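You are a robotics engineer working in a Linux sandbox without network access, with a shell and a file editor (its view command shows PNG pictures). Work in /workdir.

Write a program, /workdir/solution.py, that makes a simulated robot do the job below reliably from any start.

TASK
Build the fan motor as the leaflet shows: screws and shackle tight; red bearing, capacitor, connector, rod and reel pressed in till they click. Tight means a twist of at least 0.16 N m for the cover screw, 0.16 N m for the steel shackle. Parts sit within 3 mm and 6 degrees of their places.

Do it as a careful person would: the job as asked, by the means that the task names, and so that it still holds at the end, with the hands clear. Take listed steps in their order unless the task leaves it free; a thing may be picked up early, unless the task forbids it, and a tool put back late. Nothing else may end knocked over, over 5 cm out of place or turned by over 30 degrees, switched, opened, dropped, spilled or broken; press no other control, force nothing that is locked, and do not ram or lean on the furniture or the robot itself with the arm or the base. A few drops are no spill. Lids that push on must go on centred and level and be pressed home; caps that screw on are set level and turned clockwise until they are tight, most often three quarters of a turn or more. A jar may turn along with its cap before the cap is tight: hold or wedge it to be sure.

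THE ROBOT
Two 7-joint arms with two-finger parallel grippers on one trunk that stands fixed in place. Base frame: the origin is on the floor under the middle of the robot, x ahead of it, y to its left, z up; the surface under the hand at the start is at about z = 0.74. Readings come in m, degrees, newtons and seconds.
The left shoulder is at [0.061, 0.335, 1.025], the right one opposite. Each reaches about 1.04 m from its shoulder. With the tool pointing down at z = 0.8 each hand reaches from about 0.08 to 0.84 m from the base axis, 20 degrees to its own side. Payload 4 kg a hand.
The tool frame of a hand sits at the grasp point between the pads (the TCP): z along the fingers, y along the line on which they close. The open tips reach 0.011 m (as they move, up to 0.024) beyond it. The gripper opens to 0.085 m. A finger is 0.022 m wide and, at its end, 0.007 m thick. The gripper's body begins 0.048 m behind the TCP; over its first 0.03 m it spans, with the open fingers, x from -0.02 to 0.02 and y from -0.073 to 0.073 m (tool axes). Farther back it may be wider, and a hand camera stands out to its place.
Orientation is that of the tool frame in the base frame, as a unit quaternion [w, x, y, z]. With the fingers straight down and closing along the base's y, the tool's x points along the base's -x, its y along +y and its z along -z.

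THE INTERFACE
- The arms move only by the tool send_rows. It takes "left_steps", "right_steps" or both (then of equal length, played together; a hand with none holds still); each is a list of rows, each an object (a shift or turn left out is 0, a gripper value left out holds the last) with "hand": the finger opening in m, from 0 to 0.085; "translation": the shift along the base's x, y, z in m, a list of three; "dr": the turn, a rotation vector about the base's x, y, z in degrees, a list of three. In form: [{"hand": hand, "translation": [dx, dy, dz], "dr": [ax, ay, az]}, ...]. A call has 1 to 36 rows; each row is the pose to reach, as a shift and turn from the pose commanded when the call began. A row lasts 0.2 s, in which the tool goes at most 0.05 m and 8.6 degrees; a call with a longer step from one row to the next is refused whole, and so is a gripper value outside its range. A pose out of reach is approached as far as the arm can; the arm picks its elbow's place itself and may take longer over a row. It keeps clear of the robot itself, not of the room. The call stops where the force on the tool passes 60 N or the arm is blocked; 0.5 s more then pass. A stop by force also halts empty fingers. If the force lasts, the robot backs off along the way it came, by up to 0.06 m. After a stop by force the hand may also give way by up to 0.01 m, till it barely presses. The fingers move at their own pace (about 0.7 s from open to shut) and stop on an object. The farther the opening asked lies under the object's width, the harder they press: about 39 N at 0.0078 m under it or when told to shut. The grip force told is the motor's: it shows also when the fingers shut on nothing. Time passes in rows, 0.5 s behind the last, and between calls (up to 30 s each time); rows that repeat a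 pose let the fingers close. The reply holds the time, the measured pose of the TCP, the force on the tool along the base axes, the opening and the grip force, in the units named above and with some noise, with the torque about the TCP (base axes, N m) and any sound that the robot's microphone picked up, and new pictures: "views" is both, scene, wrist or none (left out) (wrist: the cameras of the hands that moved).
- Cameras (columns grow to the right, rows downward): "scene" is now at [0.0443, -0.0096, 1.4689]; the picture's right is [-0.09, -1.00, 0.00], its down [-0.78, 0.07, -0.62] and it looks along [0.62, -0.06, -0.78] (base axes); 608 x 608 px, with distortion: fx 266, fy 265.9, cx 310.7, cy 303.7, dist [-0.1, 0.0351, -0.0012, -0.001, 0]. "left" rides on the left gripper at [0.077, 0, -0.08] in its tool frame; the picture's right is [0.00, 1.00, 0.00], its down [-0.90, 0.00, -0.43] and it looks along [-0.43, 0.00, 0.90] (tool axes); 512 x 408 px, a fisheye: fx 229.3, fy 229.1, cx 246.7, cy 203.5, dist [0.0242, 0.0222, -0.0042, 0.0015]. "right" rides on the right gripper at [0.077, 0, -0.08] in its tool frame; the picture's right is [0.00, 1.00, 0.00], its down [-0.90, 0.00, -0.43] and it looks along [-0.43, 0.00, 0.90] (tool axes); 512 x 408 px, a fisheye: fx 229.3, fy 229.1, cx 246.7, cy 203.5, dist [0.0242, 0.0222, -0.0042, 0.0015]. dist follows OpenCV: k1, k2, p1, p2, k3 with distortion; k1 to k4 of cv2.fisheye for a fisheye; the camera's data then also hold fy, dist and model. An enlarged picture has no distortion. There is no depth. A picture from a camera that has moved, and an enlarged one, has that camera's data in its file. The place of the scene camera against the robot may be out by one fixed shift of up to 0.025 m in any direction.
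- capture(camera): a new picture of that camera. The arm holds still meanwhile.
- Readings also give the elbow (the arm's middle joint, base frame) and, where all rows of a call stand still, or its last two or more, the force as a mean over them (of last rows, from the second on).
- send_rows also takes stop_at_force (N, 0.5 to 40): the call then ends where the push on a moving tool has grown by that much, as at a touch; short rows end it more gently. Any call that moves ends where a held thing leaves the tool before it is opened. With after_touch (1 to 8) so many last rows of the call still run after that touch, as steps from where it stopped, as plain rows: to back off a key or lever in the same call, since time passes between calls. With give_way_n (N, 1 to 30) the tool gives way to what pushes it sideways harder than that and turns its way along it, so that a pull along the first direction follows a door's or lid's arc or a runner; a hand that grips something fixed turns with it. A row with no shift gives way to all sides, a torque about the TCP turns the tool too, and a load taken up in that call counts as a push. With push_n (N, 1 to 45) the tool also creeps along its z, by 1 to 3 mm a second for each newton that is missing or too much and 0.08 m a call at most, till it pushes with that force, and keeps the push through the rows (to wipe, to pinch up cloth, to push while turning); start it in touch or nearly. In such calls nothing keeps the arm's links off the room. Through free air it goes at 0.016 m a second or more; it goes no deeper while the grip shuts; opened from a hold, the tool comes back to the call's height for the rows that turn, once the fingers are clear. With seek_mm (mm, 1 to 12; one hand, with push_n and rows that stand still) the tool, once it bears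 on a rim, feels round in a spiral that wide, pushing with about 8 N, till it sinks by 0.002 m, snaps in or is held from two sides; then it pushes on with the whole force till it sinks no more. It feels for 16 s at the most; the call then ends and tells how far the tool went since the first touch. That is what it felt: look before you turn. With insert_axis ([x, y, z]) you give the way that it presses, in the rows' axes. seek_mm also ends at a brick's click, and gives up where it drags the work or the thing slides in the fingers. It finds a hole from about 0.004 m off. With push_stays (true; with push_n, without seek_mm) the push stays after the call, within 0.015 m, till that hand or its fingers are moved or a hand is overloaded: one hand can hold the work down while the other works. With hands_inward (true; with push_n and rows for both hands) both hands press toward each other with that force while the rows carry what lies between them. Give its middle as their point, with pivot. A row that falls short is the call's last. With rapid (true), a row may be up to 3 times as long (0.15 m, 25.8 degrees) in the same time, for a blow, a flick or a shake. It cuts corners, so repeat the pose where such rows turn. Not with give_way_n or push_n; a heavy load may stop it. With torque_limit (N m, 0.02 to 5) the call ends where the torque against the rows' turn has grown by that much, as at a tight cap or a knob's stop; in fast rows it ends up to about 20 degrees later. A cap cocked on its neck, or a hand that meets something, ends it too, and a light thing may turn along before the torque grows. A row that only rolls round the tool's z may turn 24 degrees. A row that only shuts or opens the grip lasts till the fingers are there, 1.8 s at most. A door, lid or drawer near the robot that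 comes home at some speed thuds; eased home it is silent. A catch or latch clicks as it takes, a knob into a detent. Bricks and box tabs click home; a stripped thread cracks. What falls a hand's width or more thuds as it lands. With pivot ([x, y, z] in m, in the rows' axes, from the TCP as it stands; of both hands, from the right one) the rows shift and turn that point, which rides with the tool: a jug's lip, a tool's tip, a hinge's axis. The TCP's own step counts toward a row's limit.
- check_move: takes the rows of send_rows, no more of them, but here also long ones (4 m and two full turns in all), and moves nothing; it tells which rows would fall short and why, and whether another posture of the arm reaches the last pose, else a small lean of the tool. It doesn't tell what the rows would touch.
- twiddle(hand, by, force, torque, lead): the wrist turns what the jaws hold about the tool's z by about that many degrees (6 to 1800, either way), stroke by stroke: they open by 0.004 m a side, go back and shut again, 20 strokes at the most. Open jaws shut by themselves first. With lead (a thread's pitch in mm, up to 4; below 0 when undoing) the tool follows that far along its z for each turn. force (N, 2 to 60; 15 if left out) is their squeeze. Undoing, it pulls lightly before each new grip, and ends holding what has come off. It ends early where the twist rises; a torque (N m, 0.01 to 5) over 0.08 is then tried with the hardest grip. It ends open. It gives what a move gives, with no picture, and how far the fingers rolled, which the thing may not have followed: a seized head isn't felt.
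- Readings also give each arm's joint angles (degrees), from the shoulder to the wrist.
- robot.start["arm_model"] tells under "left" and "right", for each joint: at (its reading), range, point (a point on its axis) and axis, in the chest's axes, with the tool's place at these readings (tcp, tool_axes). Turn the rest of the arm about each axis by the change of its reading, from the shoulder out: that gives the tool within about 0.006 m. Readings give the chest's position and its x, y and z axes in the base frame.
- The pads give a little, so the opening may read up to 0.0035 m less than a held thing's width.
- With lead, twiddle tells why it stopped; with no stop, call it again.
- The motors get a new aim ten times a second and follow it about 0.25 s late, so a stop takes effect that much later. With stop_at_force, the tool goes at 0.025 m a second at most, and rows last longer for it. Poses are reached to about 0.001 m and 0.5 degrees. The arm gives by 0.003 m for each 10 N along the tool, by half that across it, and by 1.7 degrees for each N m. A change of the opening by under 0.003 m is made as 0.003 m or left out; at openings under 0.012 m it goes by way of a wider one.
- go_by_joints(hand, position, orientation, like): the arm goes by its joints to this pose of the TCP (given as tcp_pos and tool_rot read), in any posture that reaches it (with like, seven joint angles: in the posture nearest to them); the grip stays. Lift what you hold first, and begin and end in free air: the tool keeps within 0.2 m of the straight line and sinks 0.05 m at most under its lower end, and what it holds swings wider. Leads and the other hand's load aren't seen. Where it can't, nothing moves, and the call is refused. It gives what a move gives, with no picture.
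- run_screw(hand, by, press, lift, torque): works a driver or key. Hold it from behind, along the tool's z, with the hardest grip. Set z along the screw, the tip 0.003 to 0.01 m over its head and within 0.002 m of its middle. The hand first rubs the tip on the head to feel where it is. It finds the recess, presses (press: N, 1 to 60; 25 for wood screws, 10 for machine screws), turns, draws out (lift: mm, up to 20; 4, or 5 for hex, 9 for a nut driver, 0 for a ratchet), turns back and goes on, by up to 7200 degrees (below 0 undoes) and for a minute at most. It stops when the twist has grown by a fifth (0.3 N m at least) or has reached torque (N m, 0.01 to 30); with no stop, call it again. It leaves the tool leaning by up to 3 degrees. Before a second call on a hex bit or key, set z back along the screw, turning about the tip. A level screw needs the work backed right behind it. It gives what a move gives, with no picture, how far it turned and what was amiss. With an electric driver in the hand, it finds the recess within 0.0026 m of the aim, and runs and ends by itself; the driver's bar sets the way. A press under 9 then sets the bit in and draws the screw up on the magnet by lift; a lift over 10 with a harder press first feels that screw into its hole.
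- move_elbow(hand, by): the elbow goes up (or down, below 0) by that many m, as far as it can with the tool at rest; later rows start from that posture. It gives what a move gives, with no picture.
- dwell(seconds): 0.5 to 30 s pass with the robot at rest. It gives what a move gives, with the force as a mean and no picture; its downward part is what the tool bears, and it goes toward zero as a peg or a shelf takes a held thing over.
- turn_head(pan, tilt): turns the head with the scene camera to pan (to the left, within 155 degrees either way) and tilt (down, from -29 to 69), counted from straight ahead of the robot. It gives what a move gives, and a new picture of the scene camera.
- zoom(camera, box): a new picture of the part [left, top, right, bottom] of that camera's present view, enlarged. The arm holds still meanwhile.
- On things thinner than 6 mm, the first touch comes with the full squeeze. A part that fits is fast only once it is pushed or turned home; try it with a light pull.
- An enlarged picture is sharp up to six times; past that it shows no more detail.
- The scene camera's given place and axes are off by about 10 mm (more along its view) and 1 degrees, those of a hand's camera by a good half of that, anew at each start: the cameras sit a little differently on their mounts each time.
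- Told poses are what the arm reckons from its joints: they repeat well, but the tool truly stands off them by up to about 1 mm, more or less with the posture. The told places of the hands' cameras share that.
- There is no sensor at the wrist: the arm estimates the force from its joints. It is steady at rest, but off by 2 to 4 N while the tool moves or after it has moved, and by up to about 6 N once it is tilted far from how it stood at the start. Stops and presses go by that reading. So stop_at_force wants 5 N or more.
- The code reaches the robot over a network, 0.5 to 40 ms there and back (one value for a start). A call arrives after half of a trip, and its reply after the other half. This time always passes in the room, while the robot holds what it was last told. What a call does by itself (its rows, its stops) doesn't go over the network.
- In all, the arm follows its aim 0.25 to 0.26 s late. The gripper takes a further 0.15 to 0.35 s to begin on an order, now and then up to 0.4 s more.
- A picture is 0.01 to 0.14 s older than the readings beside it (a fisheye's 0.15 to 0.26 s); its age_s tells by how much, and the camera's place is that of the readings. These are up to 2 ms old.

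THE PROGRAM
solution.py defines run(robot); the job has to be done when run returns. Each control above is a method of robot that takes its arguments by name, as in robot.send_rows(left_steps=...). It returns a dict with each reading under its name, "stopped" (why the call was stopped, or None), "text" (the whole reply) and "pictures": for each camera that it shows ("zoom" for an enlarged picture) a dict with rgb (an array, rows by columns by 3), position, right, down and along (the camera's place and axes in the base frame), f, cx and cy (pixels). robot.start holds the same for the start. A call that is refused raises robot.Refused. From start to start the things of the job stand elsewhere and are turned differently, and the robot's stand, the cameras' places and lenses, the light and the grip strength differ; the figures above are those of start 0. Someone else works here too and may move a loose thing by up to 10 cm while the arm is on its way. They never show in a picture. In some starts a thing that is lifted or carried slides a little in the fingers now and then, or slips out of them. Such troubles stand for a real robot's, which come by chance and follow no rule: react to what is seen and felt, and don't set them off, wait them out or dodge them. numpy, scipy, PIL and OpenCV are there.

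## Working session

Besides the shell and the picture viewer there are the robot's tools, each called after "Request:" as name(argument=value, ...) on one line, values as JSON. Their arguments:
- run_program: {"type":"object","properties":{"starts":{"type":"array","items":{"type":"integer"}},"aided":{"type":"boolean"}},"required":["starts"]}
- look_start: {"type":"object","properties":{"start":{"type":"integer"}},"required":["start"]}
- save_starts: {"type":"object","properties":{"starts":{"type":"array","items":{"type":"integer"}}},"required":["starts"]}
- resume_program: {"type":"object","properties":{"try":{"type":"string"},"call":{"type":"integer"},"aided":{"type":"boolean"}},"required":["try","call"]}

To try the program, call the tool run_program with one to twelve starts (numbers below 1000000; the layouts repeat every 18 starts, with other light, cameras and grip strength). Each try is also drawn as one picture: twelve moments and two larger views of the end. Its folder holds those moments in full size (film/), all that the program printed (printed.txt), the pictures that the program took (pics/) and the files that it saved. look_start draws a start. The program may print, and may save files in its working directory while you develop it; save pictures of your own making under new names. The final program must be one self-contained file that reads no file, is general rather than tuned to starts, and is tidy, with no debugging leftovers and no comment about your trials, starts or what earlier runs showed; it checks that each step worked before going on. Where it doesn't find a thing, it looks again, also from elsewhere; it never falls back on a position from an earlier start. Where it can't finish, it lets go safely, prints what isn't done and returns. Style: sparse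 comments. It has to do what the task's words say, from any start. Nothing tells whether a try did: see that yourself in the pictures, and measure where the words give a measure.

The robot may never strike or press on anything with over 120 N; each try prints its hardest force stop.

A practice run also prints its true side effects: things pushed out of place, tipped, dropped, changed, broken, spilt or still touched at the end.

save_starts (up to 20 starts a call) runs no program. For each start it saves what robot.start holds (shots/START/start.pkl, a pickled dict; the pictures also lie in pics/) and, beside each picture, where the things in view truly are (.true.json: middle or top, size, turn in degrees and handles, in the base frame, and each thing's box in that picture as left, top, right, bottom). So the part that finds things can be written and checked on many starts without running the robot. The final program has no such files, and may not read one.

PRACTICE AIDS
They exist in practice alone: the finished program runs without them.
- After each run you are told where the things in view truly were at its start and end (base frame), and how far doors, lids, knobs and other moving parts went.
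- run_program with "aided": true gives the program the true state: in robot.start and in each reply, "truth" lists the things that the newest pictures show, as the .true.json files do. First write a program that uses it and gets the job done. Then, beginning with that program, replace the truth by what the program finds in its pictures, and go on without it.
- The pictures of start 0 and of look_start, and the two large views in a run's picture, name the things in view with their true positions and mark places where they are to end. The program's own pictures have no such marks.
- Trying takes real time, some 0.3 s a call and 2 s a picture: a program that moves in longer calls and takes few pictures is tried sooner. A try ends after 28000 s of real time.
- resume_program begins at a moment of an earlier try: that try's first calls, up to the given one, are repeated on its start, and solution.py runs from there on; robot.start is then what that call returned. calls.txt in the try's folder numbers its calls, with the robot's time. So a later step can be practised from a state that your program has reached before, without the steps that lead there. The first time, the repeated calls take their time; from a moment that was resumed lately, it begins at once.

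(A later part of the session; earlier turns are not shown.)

```bash
cd /workdir; cat src/i_hands.py src/d_arm.py
```

```text
# ---------------------------------------------------------------- picking up and putting down

# Poses in the tool's frame: the one believed, and the one that the picture gave when it was last taken.
Load = namedtuple("Load", "name width pose pictured")


def fit_held(view, name, expected, tool, width, search):
    """The pose of a thing between the pads, where it may have turned a little and sunk."""
    if name in SCREWS:
        return fit_held_screw(view, expected, tool)
    shape, pads = SHAPES[name], tool((finger_tip(width) - 4) * Z)
    apt = np.array([4 if name == "ring" else 1.2, 2.5 if name in ("stator", "rod") else 5, 4, 0.7, 0.4, 3])
    firm, pivot = 0.25 / (apt * np.repeat([np.radians(shape.radius), 1], 3)) ** 2, expected.inv()(pads)

    def merit(pose, slack):
        change = np.r_[rotvec(pose.R @ expected.R.T) @ tool.R, (pose(pivot) - pads) @ tool.R]
        return support([view], shape, pose, slack) - 0.02 * np.log1p((change / apt) ** 2).sum()

    starts = [expected]
    if search:
        turns = [np.eye(3)] + [turn(tool.R[:, k], a * apt[k]) for k in range(3) for a in spread(0.6, 1.2, 2, 3)[1:]]
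        slid = [expected.turned(R, pads) - down * Z for R in turns for down in (0, 2, 4.5, 7, 10)]
        starts += sorted(slid, key=lambda pose: -merit(pose, 1))[:4]
    fits = [refine([view], shape, pose, 1.5 if search else 0.6, firm, tool.R, 7, expected, pivot) for pose in starts]
    return max(fits, key=lambda pose: merit(pose, 0.3))


def fit_held_screw(view, expected, tool):
    """The pose of a screw between the pads, where it turns easily; its height is kept."""
    shape, head, across = SHAPES["screw"], 13.5 * Z, tool.R[:, 1]
    skew = np.cross(across, expected.R[:, 2])
    if norm(skew) > 0.7:
        turns = [turn(across, a) @ turn(skew, b) for a in range(-36, 37, 3) for b in spread(4, 8, 12)]
    else:
        turns = [turn(tool.R[:, 0], a) @ turn(tool.R[:, 2], b) for a, b in itertools.product(spread(5, 10, 15), repeat=2)]

    def merit(pose):
        change = np.r_[angle(pose.R[:, 2], expected.R[:, 2]), (pose(head) - expected(head)) @ tool.R]
        return support([view], shape, pose) - 0.02 * np.log1p((change / (6, 1, 0.6, 2)) ** 2).sum()

    swept = sweep(view, shape, [expected.turned(R, expected(head)) for R in turns], 3.5, 0.2)
    starts = [expected] + [pose for _, pose in swept[:12]]
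    firm = (0.002, 0.002, 0.002, 0.01, 0.01, 0.5)
    return max((refine([view], shape, pose, 0.7, firm, rounds=5, pivot=head) for pose in starts), key=merit)


def fit_driver(view, expected, grip):
    """The pose of the screwdriver, turned about the grip so that the wings of its bit match a picture."""
    shape = SHAPES["bit"]
    spun = [expected @ Pose(R=turn(Z, a)) for a in range(0, 90, 6)]
    fits = [refine([view], shape, pose, 0.6, (0.3, 0.3, 0, 0, 0, 1e3), pivot=4 * Z)
            for _, pose in sweep(view, shape, spun, 10, 0.2)[:5]]
    tip = max(fits, key=lambda pose: support([view], shape, pose)).p
    return expected.turned(swing(expected.p - grip, tip - grip), grip)


def widest_play(ground, name, tool, width, most):
    """How far each finger can open beyond a thing, with some room to spare."""
    for play in np.arange(most, 3, -1.5):
        if clearance(ground, tool.R, tool.p, width, play, slack=2)[0] > floor_margin(name) - 1:
            return play
    return 3


class Hands(Workshop):
    def plan_move(self, name, seats, drop, entry, handicaps):
        """The next move toward a seat, which may be that of a neighbour that is in the way."""
        planner = Planner(self.arms, self.bench, name, seats, drop, handicaps, self.failed[name], self.refused[name])
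        plan = planner.plan(self.make_ready, entry)
        self.refused[name] = planner.refused
        if plan:
            return plan
        sites = np.array([self.places[name].p, self.places["base"].p, seats[0].p])

        def away(point):
            return np.linalg.norm((sites - point)[:, :2], axis=1).min()

        near = [other for other in self.loose() if other in self.places and other not in (name, "driver")]
        for other in sorted(near, key=lambda other: away(self.places[other].p) - SHAPES[other].radius)[:4]:
            if Planner(self.arms, self.bench, name, seats, drop, without=other).next_move():
                self.locate(other)
                places = free_places(self.bench.relief(), self.bench.board, min(SHAPES[other].radius, 35), 9)
                rests = [Pose(place) for place in sorted(places, key=away)[-2:]]
                plan = rests and Planner(self.arms, self.bench, other, rests, 0).plan(self.make_ready, 0)
                if plan:
                    return plan._replace(final=False)
        return planner.rough_plan(self.make_ready)

    def recheck(self, arm, name, pose):
        """The pose of a thing right under the hand, if it is still there."""
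        shape, point = SHAPES[name], pose(SHAPES[name].middle)
        if hidden(pose(shape.skin[::6]), arm.pose(arm.camera.p), np.concatenate(self.bench.triangles(name))).mean() > 0.85:
            return pose
        piece = self.finder.piece(arm.view(point, min(shape.radius + 14, 115)), name, point, 12)
        slid = [found for _, found in sweep(piece, shape, [pose], 5, np.clip(shape.radius / 25, 0.4, 1))]
        fits = [refine([piece], shape, start, 1.8, (1e3, 1e3, 0.01, 0, 0, 1e3)) for start in [pose] + slid]
        score, found = max(((likeness(piece, name, fit), fit) for fit in fits), key=lambda f: f[0])
        log("  recheck", name, score, found.p - pose.p)  #dev
        keep("recheck", piece, [(name, found)], before=pose)  #dev
        if score < (self.least(name) if shape.radius > 35 else 0.8 * LIKELY):
            raise Trouble(f"the {name} is no longer where it was")
        self.places[name] = found
        return found

    def pick(self, plan):
        arm, name, ground = plan.arm, plan.name, self.bench.relief(plan.name)
        tool = plan.start @ plan.grasp
        room = clearance(ground, tool.R, tool.p, plan.width, 3)[0]
        self.failed[name].append(tool.R)
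        self.travel(arm, way_in(tool, 45), plan.width + 2 * widest_play(ground, name, tool, plan.width, 9))
        pose = self.recheck(arm, name, plan.start)
        tool = pose @ plan.grasp
        arm.move(way_in(tool, 40))
        if all(arm.feel(way_in(tool, 3), force) > 2.5 for force in (7, 10)):
            raise Trouble(f"the fingers met something on the way to the {name}")
        arm.settle(way_in(tool, 2.5), lift=0.4)
        if room < 1.2:
            touched = arm.feel(tool - 4 * Z, 6) > 0.9
            higher = (arm.pose.p[2] - tool.p[2] + room) * touched
            log("  touch", higher, room, arm.read("wrist_force"))  #dev
            arm.move(arm.aim.at_height(tool.p[2] + higher + 1.0 - room))
            pose = self.recheck(arm, name, pose)
            arm.settle(pose @ plan.grasp + (np.clip(higher, -2.5, 2.5) + 0.5 - room) * Z, lift=0)
        else:
            arm.move(tool)
        self.close_on(arm, name, plan.width, pose)
        self.failed[name].clear()

    def lift(self, arm):
        arm.move(way_in(arm.aim, 30), step=15)

    def close_on(self, arm, name, width, pose):
        """Grips a thing and measures how it sits between the pads."""
        shape = SHAPES[name]
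        arm.grip(0)
        log("  grip", name, arm.width, width, arm.pose.p, arm.pose.R[:, 2], *told(self, name, pose))  #dev
        if not width - 3.6 < arm.width < width + (4 if name == "ring" else 1.8):
            raise Trouble(f"the fingers did not close on the {name}")
        del self.places[name]
        view = self.sight(arm, name, pose(shape.middle), min(shape.radius + 10, 100))
        pose = refine([view], shape, pose, 2, (0.3, 0.3, 0.01, 0, 0, 100))
        pictured = fit_held(view, name, pose, arm.pose, width, False)
        pose = pictured if name in SCREWS else pose
        arm.load = Load(name, width, arm.pose.inv() @ pose, arm.pose.inv() @ pictured)
        log("  held", arm.load.pose(shape.middle), arm.load.pictured(shape.middle), pose.tilt, support([view], shape, pictured))  #dev
        keep("held", view, [(name, pose)])  #dev

    def holds(self, arm):
        return arm.load is not None and arm.width > arm.load.width - 4.5

    def gauge(self, arm):
        """Notes how far the load has slid in the fingers."""
        load, tool = arm.load, arm.pose
        if not self.holds(arm):
            raise Trouble(f"the {load.name} has left the fingers")
        shape, expected = SHAPES[load.name], tool @ load.pictured
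        view = arm.view(expected(shape.middle), min(shape.radius + 16, 100))
        found = fit_held(view, load.name, expected, tool, load.width, True)
        shift = np.linalg.norm(view.project(found(shape.skin)) - view.project(expected(shape.skin)), axis=1)
        shift = shift.mean() / view.scale(found.p)
        log("  gauge", shift, tool.inv()(found(shape.middle)) - load.pictured(shape.middle), rotvec(tool.R.T @ found.R @ load.pictured.R.T), support([view], shape, found), arm.width)  #dev
        keep("gauge", view, [(load.name, found)], before=expected)  #dev
        if shift > 0.15 or load.name in SCREWS:
            pictured = tool.inv() @ found
            arm.load = load._replace(pose=pictured @ load.pictured.inv() @ load.pose, pictured=pictured)
        log("  in hand", *told(self, load.name, arm.pose @ arm.load.pose))  #dev

    def release(self, arm, lands=None):
        load, ground = arm.load, self.bench.relief()
        arm.grip(load.width + 2 * widest_play(ground, load.name, arm.pose + 2 * Z, load.width, 6))
        self.places[load.name], arm.load = lands or arm.pose @ load.pose, None
        arm.move(way_in(arm.aim, 45), step=20)

    def put_down(self, arm, target):
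        self.travel(arm, target @ arm.load.pose.inv() + 25 * Z)
        self.gauge(arm)
        tool = target @ arm.load.pose.inv()
        arm.move(tool + 12 * Z)
        arm.feel(tool - 3 * Z, 6)
        arm.move(arm.aim + 0.6 * Z)
        log("  put", (arm.pose @ arm.load.pose).p - target.p)  #dev
        self.release(arm, target)

    def relay(self, plan):
        """Puts the load where the next grasp gets at it."""
        self.lift(plan.arm)
        if plan.target:
            self.put_down(plan.arm, plan.target)
        else:
            self.lay_aside(plan.arm)

    def lay_aside(self, arm):
        """Puts the load down on a free place; what would stand on end is leant over."""
        load, ground, options = arm.load, self.bench.relief(), []
        shape = SHAPES[load.name]
        on_end = arm.holds_from_behind or load.name in SCREWS and (arm.pose @ load.pose).tilt > 150
        places = free_places(ground, self.bench.board, min(shape.radius, 80), 3)
        for place, yaw, lean in itertools.product(places, range(-180, 180, 30), (-60, 60) if on_end else (0,)):
            target = Pose(R=turn(Z, yaw) @ arm.pose.R @ turn(Y, lean) @ load.pose.R)
            target += place - target(shape.middle)
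            target -= ground.gap(target(shape.skin)) * Z
            tool = target @ load.pose.inv()
            hand_down = max(-clearance(ground, tool.R, tool.p, load.width, 3)[0], 0)
            options.append((arm.strain(tool.R, tool.p) + abs(yaw) / 60 + hand_down, target + hand_down * Z))
        for cost, target in sorted(options, key=lambda option: option[0])[:5]:
            if cost < 25 and self.holds(arm) and arm.reaches([target @ load.pose.inv()]):
                with contextlib.suppress(Trouble):
                    return self.put_down(arm, target)
        if self.holds(arm) and arm.feel(arm.aim - 170 * Z) < 2:
            arm.feel(arm.aim - 170 * Z)
        if arm.load:
            self.release(arm)

    def recover(self, arm, keep_driver):
        """Empties a hand without dropping anything and lifts it clear."""
        arm.aim = arm.pose
        if arm.load and not self.holds(arm):
            shape, last = SHAPES[arm.load.name], arm.pose @ arm.load.pose
            self.places[arm.load.name] = self.bench.relief().rest(shape, last.R, last(shape.middle))
            arm.load = None
        if arm.load:
            with contextlib.suppress(Trouble):
                self.lift(arm)
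            if not (keep_driver and arm.holds_from_behind):
                self.lay_aside(arm)
        elif not arm.parked and arm.aim.p[2] < 1080:
            if arm.read("grasp_force") > 5 and arm.width > 2:
                arm.grip(arm.width + 10)
            arm.move(arm.aim - 60 * arm.aim.R[:, 2] if arm.aim.R[2, 2] > -0.45 else way_in(arm.aim, 30), step=20)
# ---------------------------------------------------------------- arms

class Trouble(Exception):
    """A step did not work."""


DOWN = np.diag([-1.0, 1.0, -1.0])
UPPER_ARM, FOREARM, WRIST_TO_TCP = 421.0, 314.0, 309.5
GIVE = 0.3  # millimetres a newton
Posture = namedtuple("Posture", "elbow wrist distance twist bend roll")


def tool_turn(yaw, pointing=-Z):
    return swing(-Z, pointing) @ turn(Z, yaw) @ DOWN


def tool_yaw(R):
    return bearing_of((swing(R[:, 2], -Z) @ R @ DOWN)[:, 0])


def between(start, goal, by, count):
    """Poses from start to goal, turning by that much about the vertical."""
    yaw = tool_yaw(start.R)
    return [Pose(start.p + share * (goal.p - start.p),
                 tool_turn(yaw + share * by, start.R[:, 2] + share * (goal.R[:, 2] - start.R[:, 2])))
            for share in np.linspace(0, 1, count + 1)]


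def lens_matrix(lens):
    return np.array([[lens["f"], 0, lens["cx"]], [0, lens.get("fy", lens["f"]), lens["cy"]], [0, 0, 1]])


def window(lens, local, radius):
    """The box of a camera's picture that holds a ball, given in the camera's frame."""
    middle, half = local[:2] / local[2], radius / local[2] * np.hypot(1, local[:2] / local[2])
    rim = np.c_[middle + half * np.array([(-1, 0), (0, -1), (1, 0), (0, 1)]), np.ones(4)]
    project = cv2.fisheye.projectPoints if lens.get("model") == "fisheye" else cv2.projectPoints
    pixels = project(rim[None], np.zeros(3), np.zeros(3), lens_matrix(lens), np.array(lens.get("dist", np.zeros(4)), float))[0]
    size = np.array(lens["rgb"].shape[1::-1])
    corners = np.clip(pixels.reshape(4, 2)[[0, 1, 2, 3], [0, 1, 0, 1]], 0, np.tile(size, 2))
    if local[2] < 10 or min(corners[2:] - corners[:2]) < 12:
        raise Trouble("the place is out of the camera's view")
    return [int(round(c)) for c in corners]


class Arm:
    def __init__(self, robot, side, readings):
        self.robot, self.side, self.readings = robot, side, readings
        self.sign = 1 if side == "left" else -1
        self.lens = robot.start["pictures"][side]
        self.lens_pose = self.pose.inv() @ View(self.lens).told
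        self.mount, self.tint = Pose(), 0
        self.aim = self.pose
        self.clicks = 0
        self.load = None
        model = robot.start["arm_model"][side]
        self.shoulder = (np.array(model["point"][1]) + robot.start["chest position"]) * 1000
        self.roll_sign = -np.sign(np.dot(model["axis"][6], model["tool_axes"][2]))
        self.room = 450
        self.park = Pose((330, 450 * self.sign, 1080), tool_turn(180 + 30 * self.sign))

    def read(self, name):
        return np.array(self.readings[f"{self.side}_{name}"], float)

    @property
    def pose(self):
        return Pose(self.read("tcp_pos") * 1000, Rotation.from_quat(np.roll(self.read("tool_rot"), -1)).as_matrix())

    @property
    def width(self):
        return float(self.read("gripper_width")) * 1000

    @property
    def roll(self):
        """The last joint's angle, counted like the tool's yaw."""
        return self.roll_sign * self.read("joint angles")[6]

    @property
    def parked(self):
        return norm(self.aim.p - self.park.p) < 20

    @property
    def holds_from_behind(self):
        return self.load is not None and self.load.name == "driver" and self.load.pose.R[2, 2] < -0.7

    @property
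    def camera(self):
        """The camera's pose in the tool's frame."""
        return self.lens_pose @ self.mount

    def call(self, name, **arguments):
        try:
            reply = getattr(self.robot, name)(**arguments)
        except self.robot.Refused as refusal:
            log("    REFUSED", name, str(refusal)[:200])  #dev
            raise Trouble(f"{name} was refused: {refusal}")
        self.readings.update(reply)
        log_call(self, name, arguments, reply)  #dev
        heard = " ".join(line for line in reply["text"].splitlines() if line.startswith("heard"))
        self.clicks += heard.count("snap") + heard.count("click") - heard.count("pop")
        return reply

    def posture(self, R, p):
        """The arm with its elbow up, for poses of the tool."""
        wrist = p - WRIST_TO_TCP * R[..., 2]
        distance = np.linalg.norm(wrist - self.shoulder, axis=-1, keepdims=True)
        along = (wrist - self.shoulder) / distance
        out = (UPPER_ARM ** 2 - FOREARM ** 2 + distance ** 2) / (2 * distance)
        up = np.sqrt(np.maximum(UPPER_ARM ** 2 - out ** 2, 0)) * unit(Z - along * along[..., 2:])
        elbow = self.shoulder + out * along + up
        x, y, z = np.moveaxis(np.einsum("...i,...ij->...j", unit(wrist - elbow), R), -1, 0)
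        hinges = unit(np.cross(elbow - self.shoulder, wrist - elbow)), unit(np.cross(wrist - elbow, R[..., 2]))
        twist, bend = np.degrees(np.arccos(np.clip([np.multiply(*hinges).sum(-1), z], -1, 1)))
        return Posture(elbow, wrist, distance[..., 0], twist, bend, np.degrees(np.arctan2(y, x)))

    def strain(self, R, p):
        """How awkward tool poses are for this arm; infinite if out of reach."""
        _, wrist, distance, twist, bend, roll = self.posture(R, p)
        reached = (distance > 262) & (distance < 720) & (twist < 135) & (bend > 10) & (bend < 110) & (abs(roll) < 155)
        reached &= (-250 < self.sign * wrist[..., 1]) & (self.sign * wrist[..., 1] < self.room)
        strain = (roll / 125) ** 4 + ((distance - 490) / 210) ** 6 + (bend / 105) ** 8 + (np.maximum(30 - bend, 0) / 7) ** 2
        by_trunk = np.maximum(260 - wrist[..., 0], 0) * (abs(wrist[..., 1]) < 200)
        strain += (twist / 85) ** 4 + (by_trunk / 25) ** 2
        return np.where(reached, strain, np.inf)

    def eased(self, pose, pivot):
        """The pose, leant about a point if the arm is too short for it."""
        _, wrist, distance, *_ = self.posture(pose.R, pose.p)
        nearer = wrist + 1.08 * max(distance - 720, 0) * unit(flat(self.shoulder - wrist))
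        return pose.turned(swing(wrist - pivot, nearer - pivot), pivot)

    def raise_elbow(self):
        """The elbow drifts sideways as the hand turns; on top it is clear of the room."""
        if norm(self.read("elbow") * 1000 - self.posture(self.pose.R, self.pose.p).elbow) > 55:
            self.call("move_elbow", hand=self.side, by=0.3)

    def unflip(self):
        """A way that passes close by the wrist's straight posture can leave it bent the other way."""
        if self.read("joint angles")[5] > 0:
            return
        self.send(between(self.aim, self.aim.at_height(1080), 0, 12)[1:])
        for goal in (Pose((400, 250 * self.sign, 1100), tool_turn(180 - 14 * self.sign)), self.pose, self.park):
            with contextlib.suppress(Trouble):
                self.call("go_by_joints", hand=self.side, position=(goal.p / 1000).tolist(), like=[0, 0, 0, 100, 0, 80, 0],
                          orientation=np.roll(Rotation.from_matrix(goal.R).as_quat(), 1).tolist())
                break
        self.aim = self.pose
        log("unflipped", self.read("joint angles"))  #dev

    def route(self, goals, step=45, swivel=7.5, start=None):
        """Poses through the goals, turning the way round that the wrist allows."""
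        poses, at = [], start or self.aim
        roll = self.posture(at.R, at.p).roll
        if start is None:
            roll = self.roll + wrap(roll - self.roll)
        for goal in goals:
            by = wrap(tool_yaw(goal.R) - tool_yaw(at.R))
            roll += wrap(np.diff([self.posture(q.R, q.p).roll for q in between(at, goal, by, 8)])).sum()
            if abs(roll) > 180 and abs(by) > 25 or abs(roll) > 215:
                by, roll = by + wrap(roll) - roll, wrap(roll)
            samples = between(at, goal, by, 12)
            turning = 12 * max(norm(rotvec(b.R @ a.R.T)) for a, b in zip(samples, samples[1:]))
            poses += between(at, goal, by, int(np.ceil(max(norm(goal.p - at.p) / step, turning / swivel, 1))))[1:]
            at = goal
        return poses

    def rows(self, poses, width=None):
        hand = {} if width is None else {"hand": float(np.clip(width, 0, 85)) / 1000}
        return {self.side + "_steps": [{"translation": ((q.p - self.aim.p) / 1000).tolist(),
                                        "dr": rotvec(q.R @ self.aim.R.T).tolist(), **hand} for q in poses]}

    def reaches(self, goals):
        try:
            return "every row is in reach" in self.call("check_move", **self.rows(self.route(goals, 400, 50)))["text"]
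        except Trouble:
            return False

    def send(self, poses, width=None, **options):
        reply = self.call("send_rows", **self.rows(poses, width), **options)
        astray = norm(self.pose.p - poses[-1].p) > 15 or norm(rotvec(self.pose.R @ poses[-1].R.T)) > 6
        self.aim = self.pose if reply["stopped"] or astray else poses[-1]
        if "push_n" in options:
            self.aim = self.pose - GIVE * max(self.read("wrist_force")[2], 0) * Z
        return reply

    def move(self, *goals, width=None, step=45):
        far = norm(goals[-1].p - self.aim.p) > 10
        for corners in (goals, goals[-1:]):
            poses = self.route(corners, step) + [goals[-1]]
            drift = np.cumsum([angle(a.R[:, 2], b.R[:, 2]) / 27 + norm(rotvec(b.R @ a.R.T)) / 150 + 1 / 32
                               for a, b in zip([self.aim] + poses, poses)])
            for _, stage in itertools.groupby(zip(drift.astype(int), poses), key=lambda pair: pair[0]):
                first, *rest = (pose for _, pose in stage)
                stopped = self.send(self.route([first], 49, 8.4) + rest, width)["stopped"]
                if stopped:
                    raise Trouble(f"the {self.side} arm stopped: {stopped}")
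                if drift[-1] > 0.6:
                    self.raise_elbow()
            if not far or norm(self.pose.p - goals[-1].p) < 3:
                return
            log("    off", self.pose.p - goals[-1].p)  #dev
            self.aim = self.pose
        if norm(self.pose.p - goals[-1].p) > 8:
            raise Trouble(f"the {self.side} arm fell short")

    def feel(self, goal, force=7):
        """Moves slowly toward a pose till the hand touches something; returns the way that is left."""
        self.send((self.route([goal], 5) + [goal])[:36], stop_at_force=force)
        return norm(goal.p - self.pose.p)

    def push(self, force):
        """Pushes straight down from a touch. The arm gives outward under a load, which the rows make up for."""
        way = GIVE * Z + 0.13 * unit(flat(self.aim.p - self.shoulder))
        for _ in range(3):
            missing, clicks = force - self.read("wrist_force")[2], self.clicks
            if missing > 2:
                self.send([self.aim - share * missing * way for share in (0.3, 0.6, 0.8, 1, 1, 1)])
            if self.clicks != clicks:
                break

    def rock(self, pivot, outward):
        """Leans a pushing hand outward about a point, then to either side, till something clicks; ends as it began."""
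        level, clicks, hinge = self.aim, self.clicks, np.cross(Z, outward)
        pivot = level(self.pose.inv()(pivot))
        for lean, aside in ((2, 0), (4, 0), (6, 0), (8, 0), (6, 3), (6, -3)):
            self.send([level.turned(turn(outward, aside) @ turn(hinge, lean), pivot)] * 2)
            if self.clicks > clicks:
                break
        self.send([level] * 2)

    def settle(self, goal, lift=1.0):
        """Reaches a pose closely: a fading sway frees the joints from sticking."""
        for _ in range(3):
            fading = [goal.turned(turn(Z, 0.4 * a), goal.p) + np.multiply((1, 1, lift), a)
                      for a in (1.6, -1.3, 1, -0.75, 0.5, -0.25, 0, 0)]
            self.send(self.route([goal], 20)[:-1] + fading)
            self.aim = self.pose
            if norm(self.pose.p - goal.p) < 0.35:
                break

    def grip(self, width):
        self.send([self.aim], width)

    def seeing(self, eye, R):
        """The tool's pose that puts the camera at a point."""
        return Pose(eye - R @ self.camera.p, R)

    def view(self, point, radius):
        local = (self.pose @ self.camera).inv()(point)
        reply = self.call("zoom", camera=self.side, box=window(self.lens, local, radius))
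        return View(reply["pictures"]["zoom"], self.mount, self.pose(hand_triangles(self.width)), self.tint)
```

```bash
cd /workdir; cat src/g_plan.py src/h_look.py
```

```text
# ---------------------------------------------------------------- grasps and paths

# The tool's pose in the thing's frame; a grasp that is not final only serves to lay the thing down anew.
Grasps = namedtuple("Grasps", "R p width cost final")
Plan = namedtuple("Plan", "arm name grasp width start target final")
ALL_ROUND = range(-180, 180, 10)
FLANKED = {"reel": "shackle"}  # the fingers pass closer by this host than a relief can tell


def pinches(width, centre, half, depths, leans=(0,), sideways=(0,), R=np.eye(3), final=range(-180, 180)):
    """Grasps that close along y of R on a patch of contact. Depths are those of the tips past its centre."""
    contacts = np.mgrid[-1:1:7j, 0:1, -1:1:9j].reshape(3, -1).T * (half[0], 0, half[1])
    for lean, aside, depth in itertools.product(leans, sideways, depths):
        tool = turn(Y, lean) @ DOWN
        x, _, z = (contacts @ tool).T
        share = np.clip(np.minimum(11 - abs(x - aside), depth - z) / 2.5, 0, 1).mean()
        if share > (0.15 if half[0] else 0.3):
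            place = centre + R @ tool @ (aside, 0, depth - finger_tip(width))
            yield R @ tool, place, width, 3 * (1 - share) ** 2 + (aside / 15) ** 2, lean in final and share > 0.3


def grasps(*groups):
    return Grasps(*map(np.array, zip(*itertools.chain(*groups))))


def spread(*offsets):
    return (0, *offsets, *(-offset for offset in offsets))


def box_grasps(x, y, z):
    options = dict(depths=(-4, -1, 2, 5, 8, 11), sideways=spread(3, 6, 10, 15))
    return grasps(pinches(2 * x, z * Z, (y, z), leans=ALL_ROUND, R=turn(Z, 90), final=(0,), **options),
                  pinches(2 * y, z * Z, (x, z), leans=ALL_ROUND, final=(), **options),
                  pinches(2 * z, z * Z, (x, y), leans=ALL_ROUND[::3], R=ON_BACK, final=(), **options))


def race_grasps(width, height):
    return grasps(pinches(width, height / 2 * Z, (0, height / 2 - 0.5), (1, 2, 3.2), range(-100, 101, 10),
                          spread(4, 7), final=(-10, 0, 10)))


def stem_grasps(width, centre, half, depths):
    return grasps(pinches(width, centre * Z, (0, half), depths),
                  pinches(width, centre * Z, (0, half), (3, 6), [a for a in range(-110, 111, 10) if abs(a) > 20], final=()))


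GRASPS = {
    "red bearing": race_grasps(32, 10),
    "blue bearing": race_grasps(35, 11),
    "spacer": race_grasps(22.8, 8),
    "ring": grasps(*(pinches(12.7, (0, 67.6, 7), (0, 7), (3, 4.5), R=turn(Z, a)) for a in (0, 180))),
    "stator": stem_grasps(14.8, 79, 13, (13,)),
    "cover": grasps(*(pinches(48.2, 30 * Z, (0, 5), (4.3,), R=turn(Z, a)) for a in range(0, 120, 15))),
    "bracket": grasps(*(pinches(23.2, 14.4 * Z, (0, 4), (4,), R=turn(Z, a)) for a in (-90, 90))),
    "capacitor": box_grasps(18, 8.5, 13),
    "connector": box_grasps(14, 6.5, 9),
    "rod": stem_grasps(20.5, 105, 10, (10,)),
    "canopy": stem_grasps(35.8, 71, 7, (7,)),
    "shackle": grasps(pinches(29, 34 * Z, (12, 14), (12,), R=turn(Z, 90)),
                      *(pinches(width, 26 * Z, (13, 14), (-1, 2, 5, 8, 11), ALL_ROUND, spread(3, 6, 10, 15), R, ())
                        for width, R in ((29, turn(Z, 90)), (29.8, np.eye(3))))),
    "reel": grasps(pinches(33.4, 18 * Z, (0, 9), (4, 7), (60, 70, 80, 90, 100, 110, 120), final=(90,))),
    "driver": grasps(*(pinches(28.4, 124 * Z, (0, 9), (4, 6, 8, 10), (-90, -80, -70), R=turn(Z, a)) for a in spread(11))),
    **dict.fromkeys(SCREWS, grasps(
        pinches(9, 13.5 * Z, (0, 1.5), np.arange(2, 5.1, 0.6), range(-180, 180, 5), spread(2, 4, 5, 6, 7, 8), final=range(-25, 16)),
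        pinches(4.8, 5 * Z, (0, 4), (1.8, 2.6), (-110, -100, -90, 90, 100, 110), spread(2, 4, 6, 8), final=()),
        *(pinches(16.3, 8 * Z, (0, 2), (1.5, 2.3, 3), range(-40, 41, 5), spread(3, 5, 7),
                  turn(Y, 10.5) @ turn(Z, -90) @ ON_BACK @ turn(Z, a), ()) for a in (0, 180)))),
}


def spins(count):
    return np.array([turn(Z, 360 * i / count) for i in range(count)])


# The turns about its middle that leave a thing looking the same.
SYMMETRIES = {name: spins(24) for name in GRASPS}
SYMMETRIES.update(cover=spins(3), bracket=spins(1), capacitor=spins(2), connector=spins(2), shackle=spins(2), driver=spins(1),
                  reel=np.concatenate([spins(24), spins(24) @ OVERTURNED]))


def levelled(name, pose):
    """The same pose, spun so that the y axis of a round thing lies level."""
    if len(SYMMETRIES[name]) < 24 and name != "driver" or min(pose.tilt, 180 - pose.tilt) < 2:
        return pose
    y = unit(np.cross(Z, pose.R[:, 2]))
    return Pose(pose.p, np.c_[np.cross(y, pose.R[:, 2]), y, pose.R[:, 2]])


def clearance(ground, R, p, width, play, thorough=True, slack=1):
    """How far the hand could sink at each of the tool's poses."""
    R, p = np.reshape(R, (-1, 3, 3)).transpose(0, 2, 1).astype(np.float32), np.reshape(p, (-1, 1, 3)).astype(np.float32)
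    gaps = np.zeros(len(R))
    fingers, body = hand_points(round(float(width), 1), play, thorough)
    for first in range(0, len(R), 200):
        some = slice(first, first + 200)
        gaps[some] = np.minimum(ground.widened(slack).gap(fingers @ R[some] + p[some]),
                                ground.widened(8 + slack).gap(body @ R[some] + p[some]) - 2)
    return gaps


def floor_margin(name):
    """The tips have to go right down to the floor for a screw."""
    return 0.15 if name in SCREWS else 1.25


def way_in(tool, height):
    """The pose from which the open fingers slide down on either side of a thing."""
    return tool + height * unit(Z - tool.R[2, 1] * tool.R[:, 1])


def path(arm, ground, start, goal, load=()):
    """Corners of a path that arches just enough to clear everything."""
    cloud = np.vstack([*(points[::3] for points in hand_points(0, 42)), *load])
    poses = [start] + arm.route([goal], 25, 12, start)
    clear = np.array([pose.p[2] + 18 - ground.widened(18).gap(pose(cloud)) for pose in poses])
    if clear.max() > 1250:
        raise Trouble("there is no clear way")
    arch = [min(920, *(end.p[2] + norm(flat(pose.p - end.p)) for end in (start, goal))) for pose in poses]
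    heights = np.max([ndimage.maximum_filter1d(clear, 3), arch, [pose.p[2] for pose in poses]], 0)
    corners = [0]
    while corners[-1] < len(poses) - 1:
        rises = heights[corners[-1] + 1:] + 0.5 - heights[corners[-1]]
        run = np.arange(1, len(rises) + 1)
        corners.append(corners[-1] + run[(rises + 2) / run >= (rises / run).max()][-1])
    return [poses[i].at_height(heights[i]) for i in corners] + [goal]


class Holds:
    """The cost of each grasp on a thing in one of some poses, by arm, grasp and pose."""

    def __init__(self, arms, name, poses, ground, thorough, drop=0, rise=0, watched=False):
        self.thorough, self.given = thorough, poses
        table, middle = GRASPS[name], SHAPES[name].middle
        self.poses = [pose @ Pose(middle - R @ middle, R) for pose in poses for R in SYMMETRIES[name]]
        turns, places = np.array([q.R for q in self.poses]), np.array([q.p for q in self.poses]) + drop * Z
        lean = np.degrees(np.arccos(np.clip(-table.R[:, :, 2] @ turns[:, 2].T, -1, 1)))
        skew = np.degrees(np.arcsin(np.clip(abs(table.R[:, :, 1] @ turns[:, 2].T), 0, 1)))
        self.grasp, self.pose = np.nonzero((lean < 62) & (skew < (28 if thorough else 5)))
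        self.R = turns[self.pose] @ table.R[self.grasp]
        self.p = places[self.pose] + np.einsum("kij,kj->ki", turns[self.pose], table.p[self.grasp])
        cost = ((lean / 45) ** 2 + (skew / 12) ** 2)[self.grasp, self.pose]
        steepness = self.R[:, 2] @ (0.6, 0, -0.8)
        self.blind = np.where(steepness > 0.42, 3 * np.maximum(0.8 - steepness, 0), np.inf)
        if watched:
            point, eyes = poses[0](middle), self.p + self.R @ arms[0].camera.p
            cost += self.blind + 8 * (ground.gap(point + np.linspace(0.05, 0.7, 30)[:, None] * (eyes - point)[:, None]) < -1)
        self.cost = cost + np.array([np.maximum(arm.strain(self.R, self.p), arm.strain(self.R, self.p + rise * Z)) for arm in arms])
        checks = [(3, False, 1, np.inf)] + [(3, True, 1, np.inf), (6, True, 3, 1.0)] * thorough
        for width, (play, dense, slack, penalty) in itertools.product(np.unique(table.width), checks):
            open_ = np.flatnonzero(np.isfinite(self.cost).any(0) & (table.width[self.grasp] == width))
            gaps = clearance(ground, self.R[open_], self.p[open_], width, play, dense, slack)
            self.cost[:, open_[gaps < floor_margin(name) + 0.3 * (not thorough)]] += penalty
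        self.count = len(table.cost)

    def best(self, extra=0):
        """The least cost by arm and grasp."""
        least = np.full((2, self.count), np.inf)
        for side in range(2):
            np.minimum.at(least[side], self.grasp, self.cost[side] + extra)
        return least

    def choose(self, side, grasp, like=None):
        options = np.flatnonzero(self.grasp == grasp)
        turning = 0 if like is None else 0.3 * (3 - np.einsum("kij,ij->k", self.R[options], like))
        return options[np.argmin(self.cost[side, options] + turning)]

    def avoid(self, side, R, penalty=np.inf):
        self.cost[side, np.einsum("kij,ij->k", self.R, R) > 2.93] += penalty


def free_places(ground, board, radius, count):
    """Places on the board with the most level room round them."""
    free = (abs(ground.heights - board.p[2]) < 0.7).astype(np.uint8)
    room, places = cv2.distanceTransform(free, cv2.DIST_L2, 3), []
    x, y = np.indices(room.shape) + (ground.corner - board.p[:2])[:, None, None]
    score = np.where(room > radius + 12, np.minimum(room, radius + 50) - 0.06 * np.hypot(2 * x + 40, y), -np.inf)
    while len(places) < count and np.isfinite(score.max()):
        best = np.unravel_index(score.argmax(), score.shape)
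        places.append(board.p + (x[best], y[best], 0))
        score[np.hypot(x - x[best], y - y[best]) < 110] = -np.inf
    return places


def rough_pinches(name, pose):
    """The tool's poses, widths and costs of all sorts of pinches on a thing as it lies."""
    middle = pose(SHAPES[name].middle)
    for yaw, lean, aside in itertools.product(range(0, 360, 10), spread(20, 40), spread(3, 6, 8, 10, 12)):
        R = tool_turn(yaw) @ turn(Y, lean)
        points = (pose(SHAPES[name].skin) - middle) @ R
        covered = abs(points[:, 0] - aside) < 11
        points, share = points[covered], covered.mean()
        if share < 0.3 or np.ptp(points[:, 1]) > 60:
            continue
        low, high = points[:, 1].min(), points[:, 1].max()
        near, far = points[points[:, 1] < low + 0.4].mean(0), points[points[:, 1] > high - 0.4].mean(0)
        cost = (angle(far - near, Y) / 15) ** 2 + (aside / 7) ** 2 + (lean / 30) ** 2 + 3 * (1 - share)
        width = round(high - low)
        for depth in (0.7, 1.5, 3, 6):
            place = aside, (low + high) / 2, max(near[2], far[2]) + depth - finger_tip(width)
            yield Pose(middle + R @ place, R), width, cost + 2 / depth


class Planner:
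    """Finds a grasp that takes a thing to one of its seats, or else to a rest from which it gets there."""

    def __init__(self, arms, bench, name, seats, drop, handicaps=(0, 0), failed=(), refused=(), without=None):
        self.arms, self.name, self.table = arms, name, GRASPS[name]
        self.board, self.ground, self.pose = bench.board, bench.relief(name, without), bench.places[name]
        self.start = Holds(arms, name, [levelled(name, bench.places[name])], self.ground, True, watched=True)
        for R in failed:
            self.start.avoid(slice(None), R, 2)
        seated = seats[0](SHAPES[name].skin)
        rise = self.ground.widened(6).at(np.vstack([seated, seated.mean(0)])).max() + 18 - seated[:, 2].min()
        self.seats = Holds(arms, name, seats, bench.relief(name, without, FLANKED.get(name)), True, drop, rise - drop)
        self.seats.cost[:, ~self.table.final[self.seats.grasp]] = np.inf
        self.refused = list(refused)
        for side, R in refused:
            self.seats.avoid(side, R, 6)
        self.own = self.table.cost + np.array(handicaps)[:, None]
        self.rests = None

    def list_rests(self):
        shape, self.rests = SHAPES[self.name], []
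        faces = [(face, span) for face, span in LOOKS[self.name].faces if face is not OVERTURNED]
        for place, (face, span) in itertools.product(free_places(self.ground, self.board, shape.radius, 4), faces):
            rest = self.ground.rest(shape, face, place) if face is not STANDING else Pose(place)
            for yaw in range(0, span if face is STANDING else 360, 30):
                pose = levelled(self.name, rest.turned(turn(Z, yaw), place))
                self.rests.append(Holds(self.arms, self.name, [pose], self.ground, False))

    def next_move(self):
        """The arm, the grasp and the holds at the end of the first move of the cheapest way."""
        while True:
            first, last = self.start.best() + self.own, self.seats.best()
            if self.rests is None and (first + last).min() > 7:
                self.list_rests()
            ends = [self.seats] + (self.rests or [])
            costs, picks = np.array([end.best() for end in ends]), np.array([end.best(end.blind) for end in ends])
            onward = np.r_[0, np.full(len(ends) - 1, np.inf)]
            for _ in range(3):
                after = (costs + onward[:, None, None]).min(0) + self.table.cost
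                onward[1:] = 4 + (picks[1:] + after).min((1, 2), initial=np.inf)
            total = first + costs + onward[:, None, None]
            if not np.isfinite(total.min()):
                return None
            end, side, grasp = np.unravel_index(total.argmin(), total.shape)
            if ends[end].thorough:
                return side, grasp, ends[end]
            self.rests[end - 1] = Holds(self.arms, self.name, ends[end].given, self.ground, True)

    def rough_plan(self, make_ready):
        """Any pinch that gets the thing out of an awkward place."""
        options = [(cost + arm.strain(tool.R, tool.p), arm, tool, width)
                   for tool, width, cost in rough_pinches(self.name, self.pose)
                   if clearance(self.ground, tool.R, tool.p, width, 3)[0] > floor_margin(self.name) for arm in self.arms]
        for cost, arm, tool, width in sorted(options, key=lambda option: option[0])[:25]:
            make_ready(arm)
            with contextlib.suppress(Trouble):
                if np.isfinite(cost) and arm.reaches(path(arm, self.ground, arm.aim, way_in(tool, 45)) + [tool]):
                    return Plan(arm, self.name, self.pose.inv() @ tool, width, self.pose, None, False)
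        raise Trouble(f"the fingers cannot get at the {self.name}")

    def plan(self, make_ready, entry):
        for side, index, end in itertools.islice(iter(self.next_move, None), 25):
            arm, grasp = self.arms[side], Pose(self.table.p[index], self.table.R[index])
            source = self.start.choose(side, index)
            sink = end.choose(side, index, self.start.R[source])
            plan = Plan(arm, self.name, grasp, self.table.width[index], self.start.poses[self.start.pose[source]],
                        end.poses[end.pose[sink]], end is self.seats)
            make_ready(arm)
            pick, put = plan.start @ grasp, plan.target @ grasp
            corners, blame = [], (self.start, pick.R)
            try:
                corners += path(arm, self.ground, arm.aim, way_in(pick, 45)) + [pick]
                if arm.reaches(corners):
                    blame, load = (end, put.R), [grasp.inv()(SHAPES[self.name].skin)]
                    corners += path(arm, self.ground, way_in(pick, 30), put + (entry * plan.final + 25) * Z, load) + [put]
                    if arm.reaches(corners):
                        return plan
            except Trouble:
                pass
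            blame[0].avoid(side, blame[1])
            if blame[0] is self.seats:
                self.refused.append((side, put.R))
        return None
# ---------------------------------------------------------------- looking round

def board_in_scene(picture):
    """About where the middle of the green board is, from the scene camera."""
    view = View(picture)
    grid = np.mgrid[100:1000:4, -800:800:4, 750:751].transpose(1, 2, 3, 0)[:, :, 0].astype(float)
    pixels = cv2.projectPoints(view.camera.inv()(grid).reshape(-1, 1, 3), np.zeros(3), np.zeros(3), lens_matrix(picture),
                               np.array(picture["dist"], float))[0].reshape(*grid.shape[:2], 2)
    red, green, blue = np.log(cv2.remap(view.rgb, pixels.astype(np.float32), None, cv2.INTER_LINEAR) + 10.0).transpose(2, 0, 1)
    greenish = np.clip((green - red) * 4, 0, 1) * np.clip((green - blue) * 8 + 0.5, 0, 1)
    inner, outer = (cv2.boxFilter(greenish, -1, size, normalize=False, borderType=cv2.BORDER_CONSTANT)
                    for size in ((195, 80), (215, 100)))
    return Pose(grid[np.unravel_index((2 * inner - outer).argmax(), inner.shape)])


class Workshop:
    """Both arms, and what they know of the bench."""

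    def __init__(self, robot):
        readings = dict(robot.start)
        self.arms = [Arm(robot, side, readings) for side in ("left", "right")]
        self.mounted, self.home, self.searches = ["base"], set(), Counter()
        self.failed, self.refused = defaultdict(list), defaultdict(list)
        self.bench = self.finder = self.places = None

    def other(self, arm):
        return self.arms[arm is self.arms[0]]

    def arm_for(self, point):
        """The arm on a point's side; near the middle, the one that is at work."""
        divide = 0.4 * self.bench.board.p[1] - sum(90 * arm.sign for arm in self.arms if not arm.parked)
        return self.arms[int(point[1] < divide)]

    def travel(self, arm, goal, width=None):
        arm.unflip()
        load = [arm.load.pose(SHAPES[arm.load.name].skin)] if arm.load else []
        rise, *rest = path(arm, self.bench.relief(), arm.aim, goal, load)
        if width is not None and rise.p[2] > arm.aim.p[2] + 10:
            arm.move(rise)
        arm.move(rise, *rest, width=width, step=35 if arm.load else 45)

    def park(self, arm):
        if not arm.parked:
            self.travel(arm, arm.park)

    def make_ready(self, arm):
        self.park(self.other(arm))
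        arm.unflip()

    def begin(self):
        for arm in self.arms:
            arm.move(arm.pose.at_height(arm.park.p[2]), arm.park)
        scene = self.arms[0].call("capture", camera="scene")["pictures"]["scene"]
        base = board_in_scene(scene) @ BASE_ON_BOARD
        first = self.calibrate(self.arms[0], base)
        second = self.calibrate(self.arms[1], first)
        base = Pose((first.p + second.p) / 2, turn(Z, (first.yaw + second.yaw) / 2))
        for arm, wall in zip(self.arms, ROOM):
            arm.room = arm.sign * (base.p[1] + wall) - 130
        self.bench = Bench(base @ BASE_ON_BOARD.inv())
        self.finder, self.places = Finder(self.bench), self.bench.places
        self.places["base"] = base
        self.find_leaflet(scene)
        views = self.survey(0)
        self.places["board"] = refine(views, SHAPES["board"], self.bench.board, 5, (1e4, 1e4, 0, 0, 0, 1e4))
        self.bench.find_backdrop(views)
        self.find_all(views)

    def calibrate(self, arm, base):
        """Finds how a hand's camera sits, from views all round the lower cover."""
        shape, views = SHAPES["base"], []
        ahead = bearing_of(base.p - arm.shoulder) + 180
        for roll, height, lean in ((0, 290, 0), (-110, 220, 22), (-110, 108, 0), (0, 108, 0), (110, 108, 0), (110, 220, 22)):
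            R = tool_turn(ahead + roll) @ turn(Y, lean)
            goal = arm.seeing(base(shape.middle) - R @ arm.camera.R[:, 2] * height, R) if lean else Pose(base(height * Z), R)
            goal = arm.eased(goal, base.p)
            arm.move(goal, goal, width=85)
            views.append(arm.view(base(shape.middle), 105 if views else 170))
            if len(views) == 1:
                base = sweep(views[0], shape, [base], 70, 2)[0][1]
        base, arm.mount = calibrate(views, shape, base)
        if support(views, shape, base) < 0.3:
            raise Trouble("the lower cover is not to be seen")
        arm.tint = np.median(views[0].sample(views[0].tones(), base(np.c_[circle_of(360, 110), np.zeros(360)])[None])[0], 0)
        log("calibrated", arm.side, base.p, base.yaw, support(views, shape, base))  #dev
        level = Pose(arm.aim.p, tool_turn(tool_yaw(arm.aim.R)))
        arm.move(level.at_height(base.p[2] + 220), arm.park)
        return base

    def find_leaflet(self, scene):
        """The scene camera's place is known only roughly, so the leaflet is measured against the board."""
        board, shape = self.bench.board, SHAPES["leaflet"]
        region = window(scene, View(scene).camera.inv()(board((130, 0, 60))), 400)
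        view = View(self.arms[0].call("zoom", camera="scene", box=region)["pictures"]["zoom"])
        seen = sweep(view, SHAPES["board"], [board @ Pose(dz * Z) for dz in range(-40, 41, 10)], 70, 3)[0][1]
        seen = refine([view], SHAPES["board"], seen, 10, (0.1, 0.1, 0, 0, 0, 0))
        guesses = [seen @ Pose((228, 0, -12), turn(Z, yaw)) for yaw in range(-18, 19, 3)]
        brightness = view.tones()[..., 2]
        view.votes = np.where(brightness > np.percentile(brightness, 70), 0.3, -0.3).astype(np.float32)
        found = refine([view], shape, sweep(view, shape, guesses, 120, 3)[0][1], 8, (1e3, 1e3, 0, 0, 0, 1e3), seen.R)
        self.places["leaflet"] = board @ seen.inv() @ found
        log("leaflet", self.places["leaflet"].p - board.p, self.places["leaflet"].yaw, support([view], shape, found, 2))  #dev
        keep("leaflet", view, [("board", seen), ("leaflet", found)])  #dev

    def standpoints(self, arm, point, distance, slopes, dislike=lambda eyes: 0):
        """Poses from which the camera sees a point at these angles to the fingers, which lean only if they must."""
        ground, sideways = self.bench.relief(), unit(np.cross(Z, point - arm.shoulder))
        for lean in (0, 15, 30, 45):
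            options = []
            for yaw, farther in itertools.product(range(0, 360, 30), (1, 1.2, 1.45, 1.8)):
                R = turn(sideways, -lean) @ tool_turn(yaw)
                eyes = [point - distance * farther * turn(R[:, 1], -slope) @ R[:, 2] for slope in slopes]
                poses = [arm.seeing(eye, R) for eye in eyes]
                turns, places = np.array([R] * len(poses)), np.array([pose.p for pose in poses])
                cost = arm.strain(turns, places).mean() + 3 * farther + abs(wrap(yaw - tool_yaw(arm.aim.R))) / 300
                if np.isfinite(cost) and clearance(ground, turns, places, 85, 0, slack=12).min() > 15:
                    options.append((cost + dislike(eyes) + (angle(eyes[-1] - point, Z) / 50) ** 4, poses))
            for _, poses in sorted(options, key=lambda option: option[0])[:4]:
                if arm.reaches(path(arm, ground, arm.aim, poses[0]) + poses[1:]):
                    return poses
        raise Trouble("there is no standpoint for the camera")

    def overview(self, arm, point):
        self.make_ready(arm)
        self.travel(arm, self.standpoints(arm, point, 300, (4,))[0], 85)
        views = [arm.view(point, radius) for radius in (135, 240)]
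        [keep("over", v, [], places=self.places, floor=self.bench.backdrop) for v in views]  #dev
        return views

    def survey(self, round_):
        """Pictures of the whole table from above; each round takes other standpoints."""
        views, columns = [], ((0, 210, 420), (105, 315, 500))[round_ % 2]
        rows = ((-105, 100), (-160, 0, 130))[round_ % 2]
        for arm in self.arms:
            for i, y in enumerate(columns[::-1]):
                for x in rows[::1 if i % 2 else -1]:
                    if y or (x > 0) == (arm.sign > 0):
                        with contextlib.suppress(Trouble):
                            views += self.overview(arm, self.bench.board((x, arm.sign * y, 0)))
        return views

    def loose(self):
        held = [arm.load.name for arm in self.arms if arm.load]
        return [name for name in LOOKS if name not in self.mounted + held]

    def find_all(self, views):
        for name in self.loose():
            self.places.pop(name, None)
        for name in self.loose():
            score = self.finder.find(views, name)
            log("found", name, score, *told(self, name))  #dev

    def least(self, name):
        """A faint likeness will do only once the whole table has been searched for a better one."""
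        return LIKELY if self.searches[name] else SURE.get(name, LIKELY)

    def study(self, name, seats, host):
        """Looks closely at a thing, from above and aslant; False if it is not where it was."""
        shape, pose = SHAPES[name], self.places[name]
        point, others = pose(shape.middle), np.concatenate(self.bench.triangles(name))
        seat = next((seat for seat in seats if norm(seat(shape.middle) - point) < 10), None)
        first = self.arm_for(point)

        def dislike(eyes):
            covered = np.mean([hidden(pose(shape.skin[::6]), eye, others).mean() for eye in eyes])
            return 12 * covered - 3 * (name in DOTS) * abs(unit(eyes[1] - point) @ pose.R[:, 2])

        for arm in (first, self.other(first)):
            with contextlib.suppress(Trouble):
                self.make_ready(arm)
                views = []
                for standpoint in self.standpoints(arm, point, max(175, 130 + shape.radius), (5, 35), dislike):
                    self.travel(arm, standpoint, 85)
                    views.append(arm.view(point, shape.radius + 30))
                found = self.finder.study(views, name, seat, host, self.least(name), LIKELY * (0.75 if name in self.home else 1))
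                log("study", name, found, *told(self, name))  #dev
                [keep("study", v, [(name, self.places[name])], name=name, places=self.places, before=pose) for v in views]  #dev
                if found or seat is None:
                    return found
        return False

    def locate(self, name, seats=(), host=None):
        """Finds a thing: where it was, then round about, then anywhere."""
        if name in self.places and self.study(name, seats, host):
            return
        last, middle = self.places.pop(name, None), SHAPES[name].middle
        for round_ in range(last is None, 4):
            if round_:
                self.searches[name] += 1
                if self.searches[name] > 6:
                    break
                views = self.survey(self.searches[name])
                self.find_all(views)
            else:
                point = np.r_[last(middle)[:2], self.bench.board.p[2]]
                try:
                    views = self.overview(self.arm_for(point), point)
                except Trouble:
                    continue
            mistaken = []
            for least, by_all in ((LIKELY, True), (LIKELY, False), (0.18, True), (0.18, True), (0.18, False)):
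                score = self.finder.find(views, name, least, by_all, mistaken)
                log("sought", name, round_, least, by_all, score, *told(self, name))  #dev
                if name in self.places:
                    if self.study(name, seats, host):
                        return
                    mistaken.append(self.places.pop(name)(middle))
        raise Trouble(f"the {name} is nowhere to be seen")

    def sight(self, arm, name, point, radius):
        """A picture in which everything but one thing counts as being in the way."""
        load = [(arm.pose @ arm.load.pose)(SHAPES[arm.load.name].triangles)] if arm.load and arm.load.name != name else []
        return arm.view(point, radius).around(point, 2 * radius, self.bench.triangles(name) + load)

    def move_motor(self, change):
        self.places.update({name: change @ self.places[name] for name in self.mounted})

    def measure_motor(self, arm):
        anchor = "cover" if "cover" in self.mounted else "base"
        shape, before = SHAPES[anchor], self.places[anchor]
        view = self.sight(arm, anchor, before(shape.middle), 100)
        found = fit_level([view], shape, before)
        log("  motor", found.p - before.p, found.yaw - before.yaw, support([view], shape, found))  #dev
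        keep("motor", view, [(anchor, found)], before=before)  #dev
        self.move_motor(found @ before.inv())

    def measure(self, arm, name, point, radius):
        """Measures a mounted part closely round a point."""
        view, before = self.sight(arm, name, point, radius), self.places[name]
        spin = 0.01 if name in ("bracket", "shackle") else 1e3
        found = refine([view], SHAPES[name], before, 2.2, (1e3, 1e3, spin, 0.05, 0.05, 100))
        log("  host", name, found.p - before.p, found.yaw, support([view], SHAPES[name], found))  #dev
        keep("host", view, [(name, found)], before=before)  #dev
        if name == "cover":
            self.move_motor(Pose(found.p - before.p))
        else:
            self.places[name] = found
```

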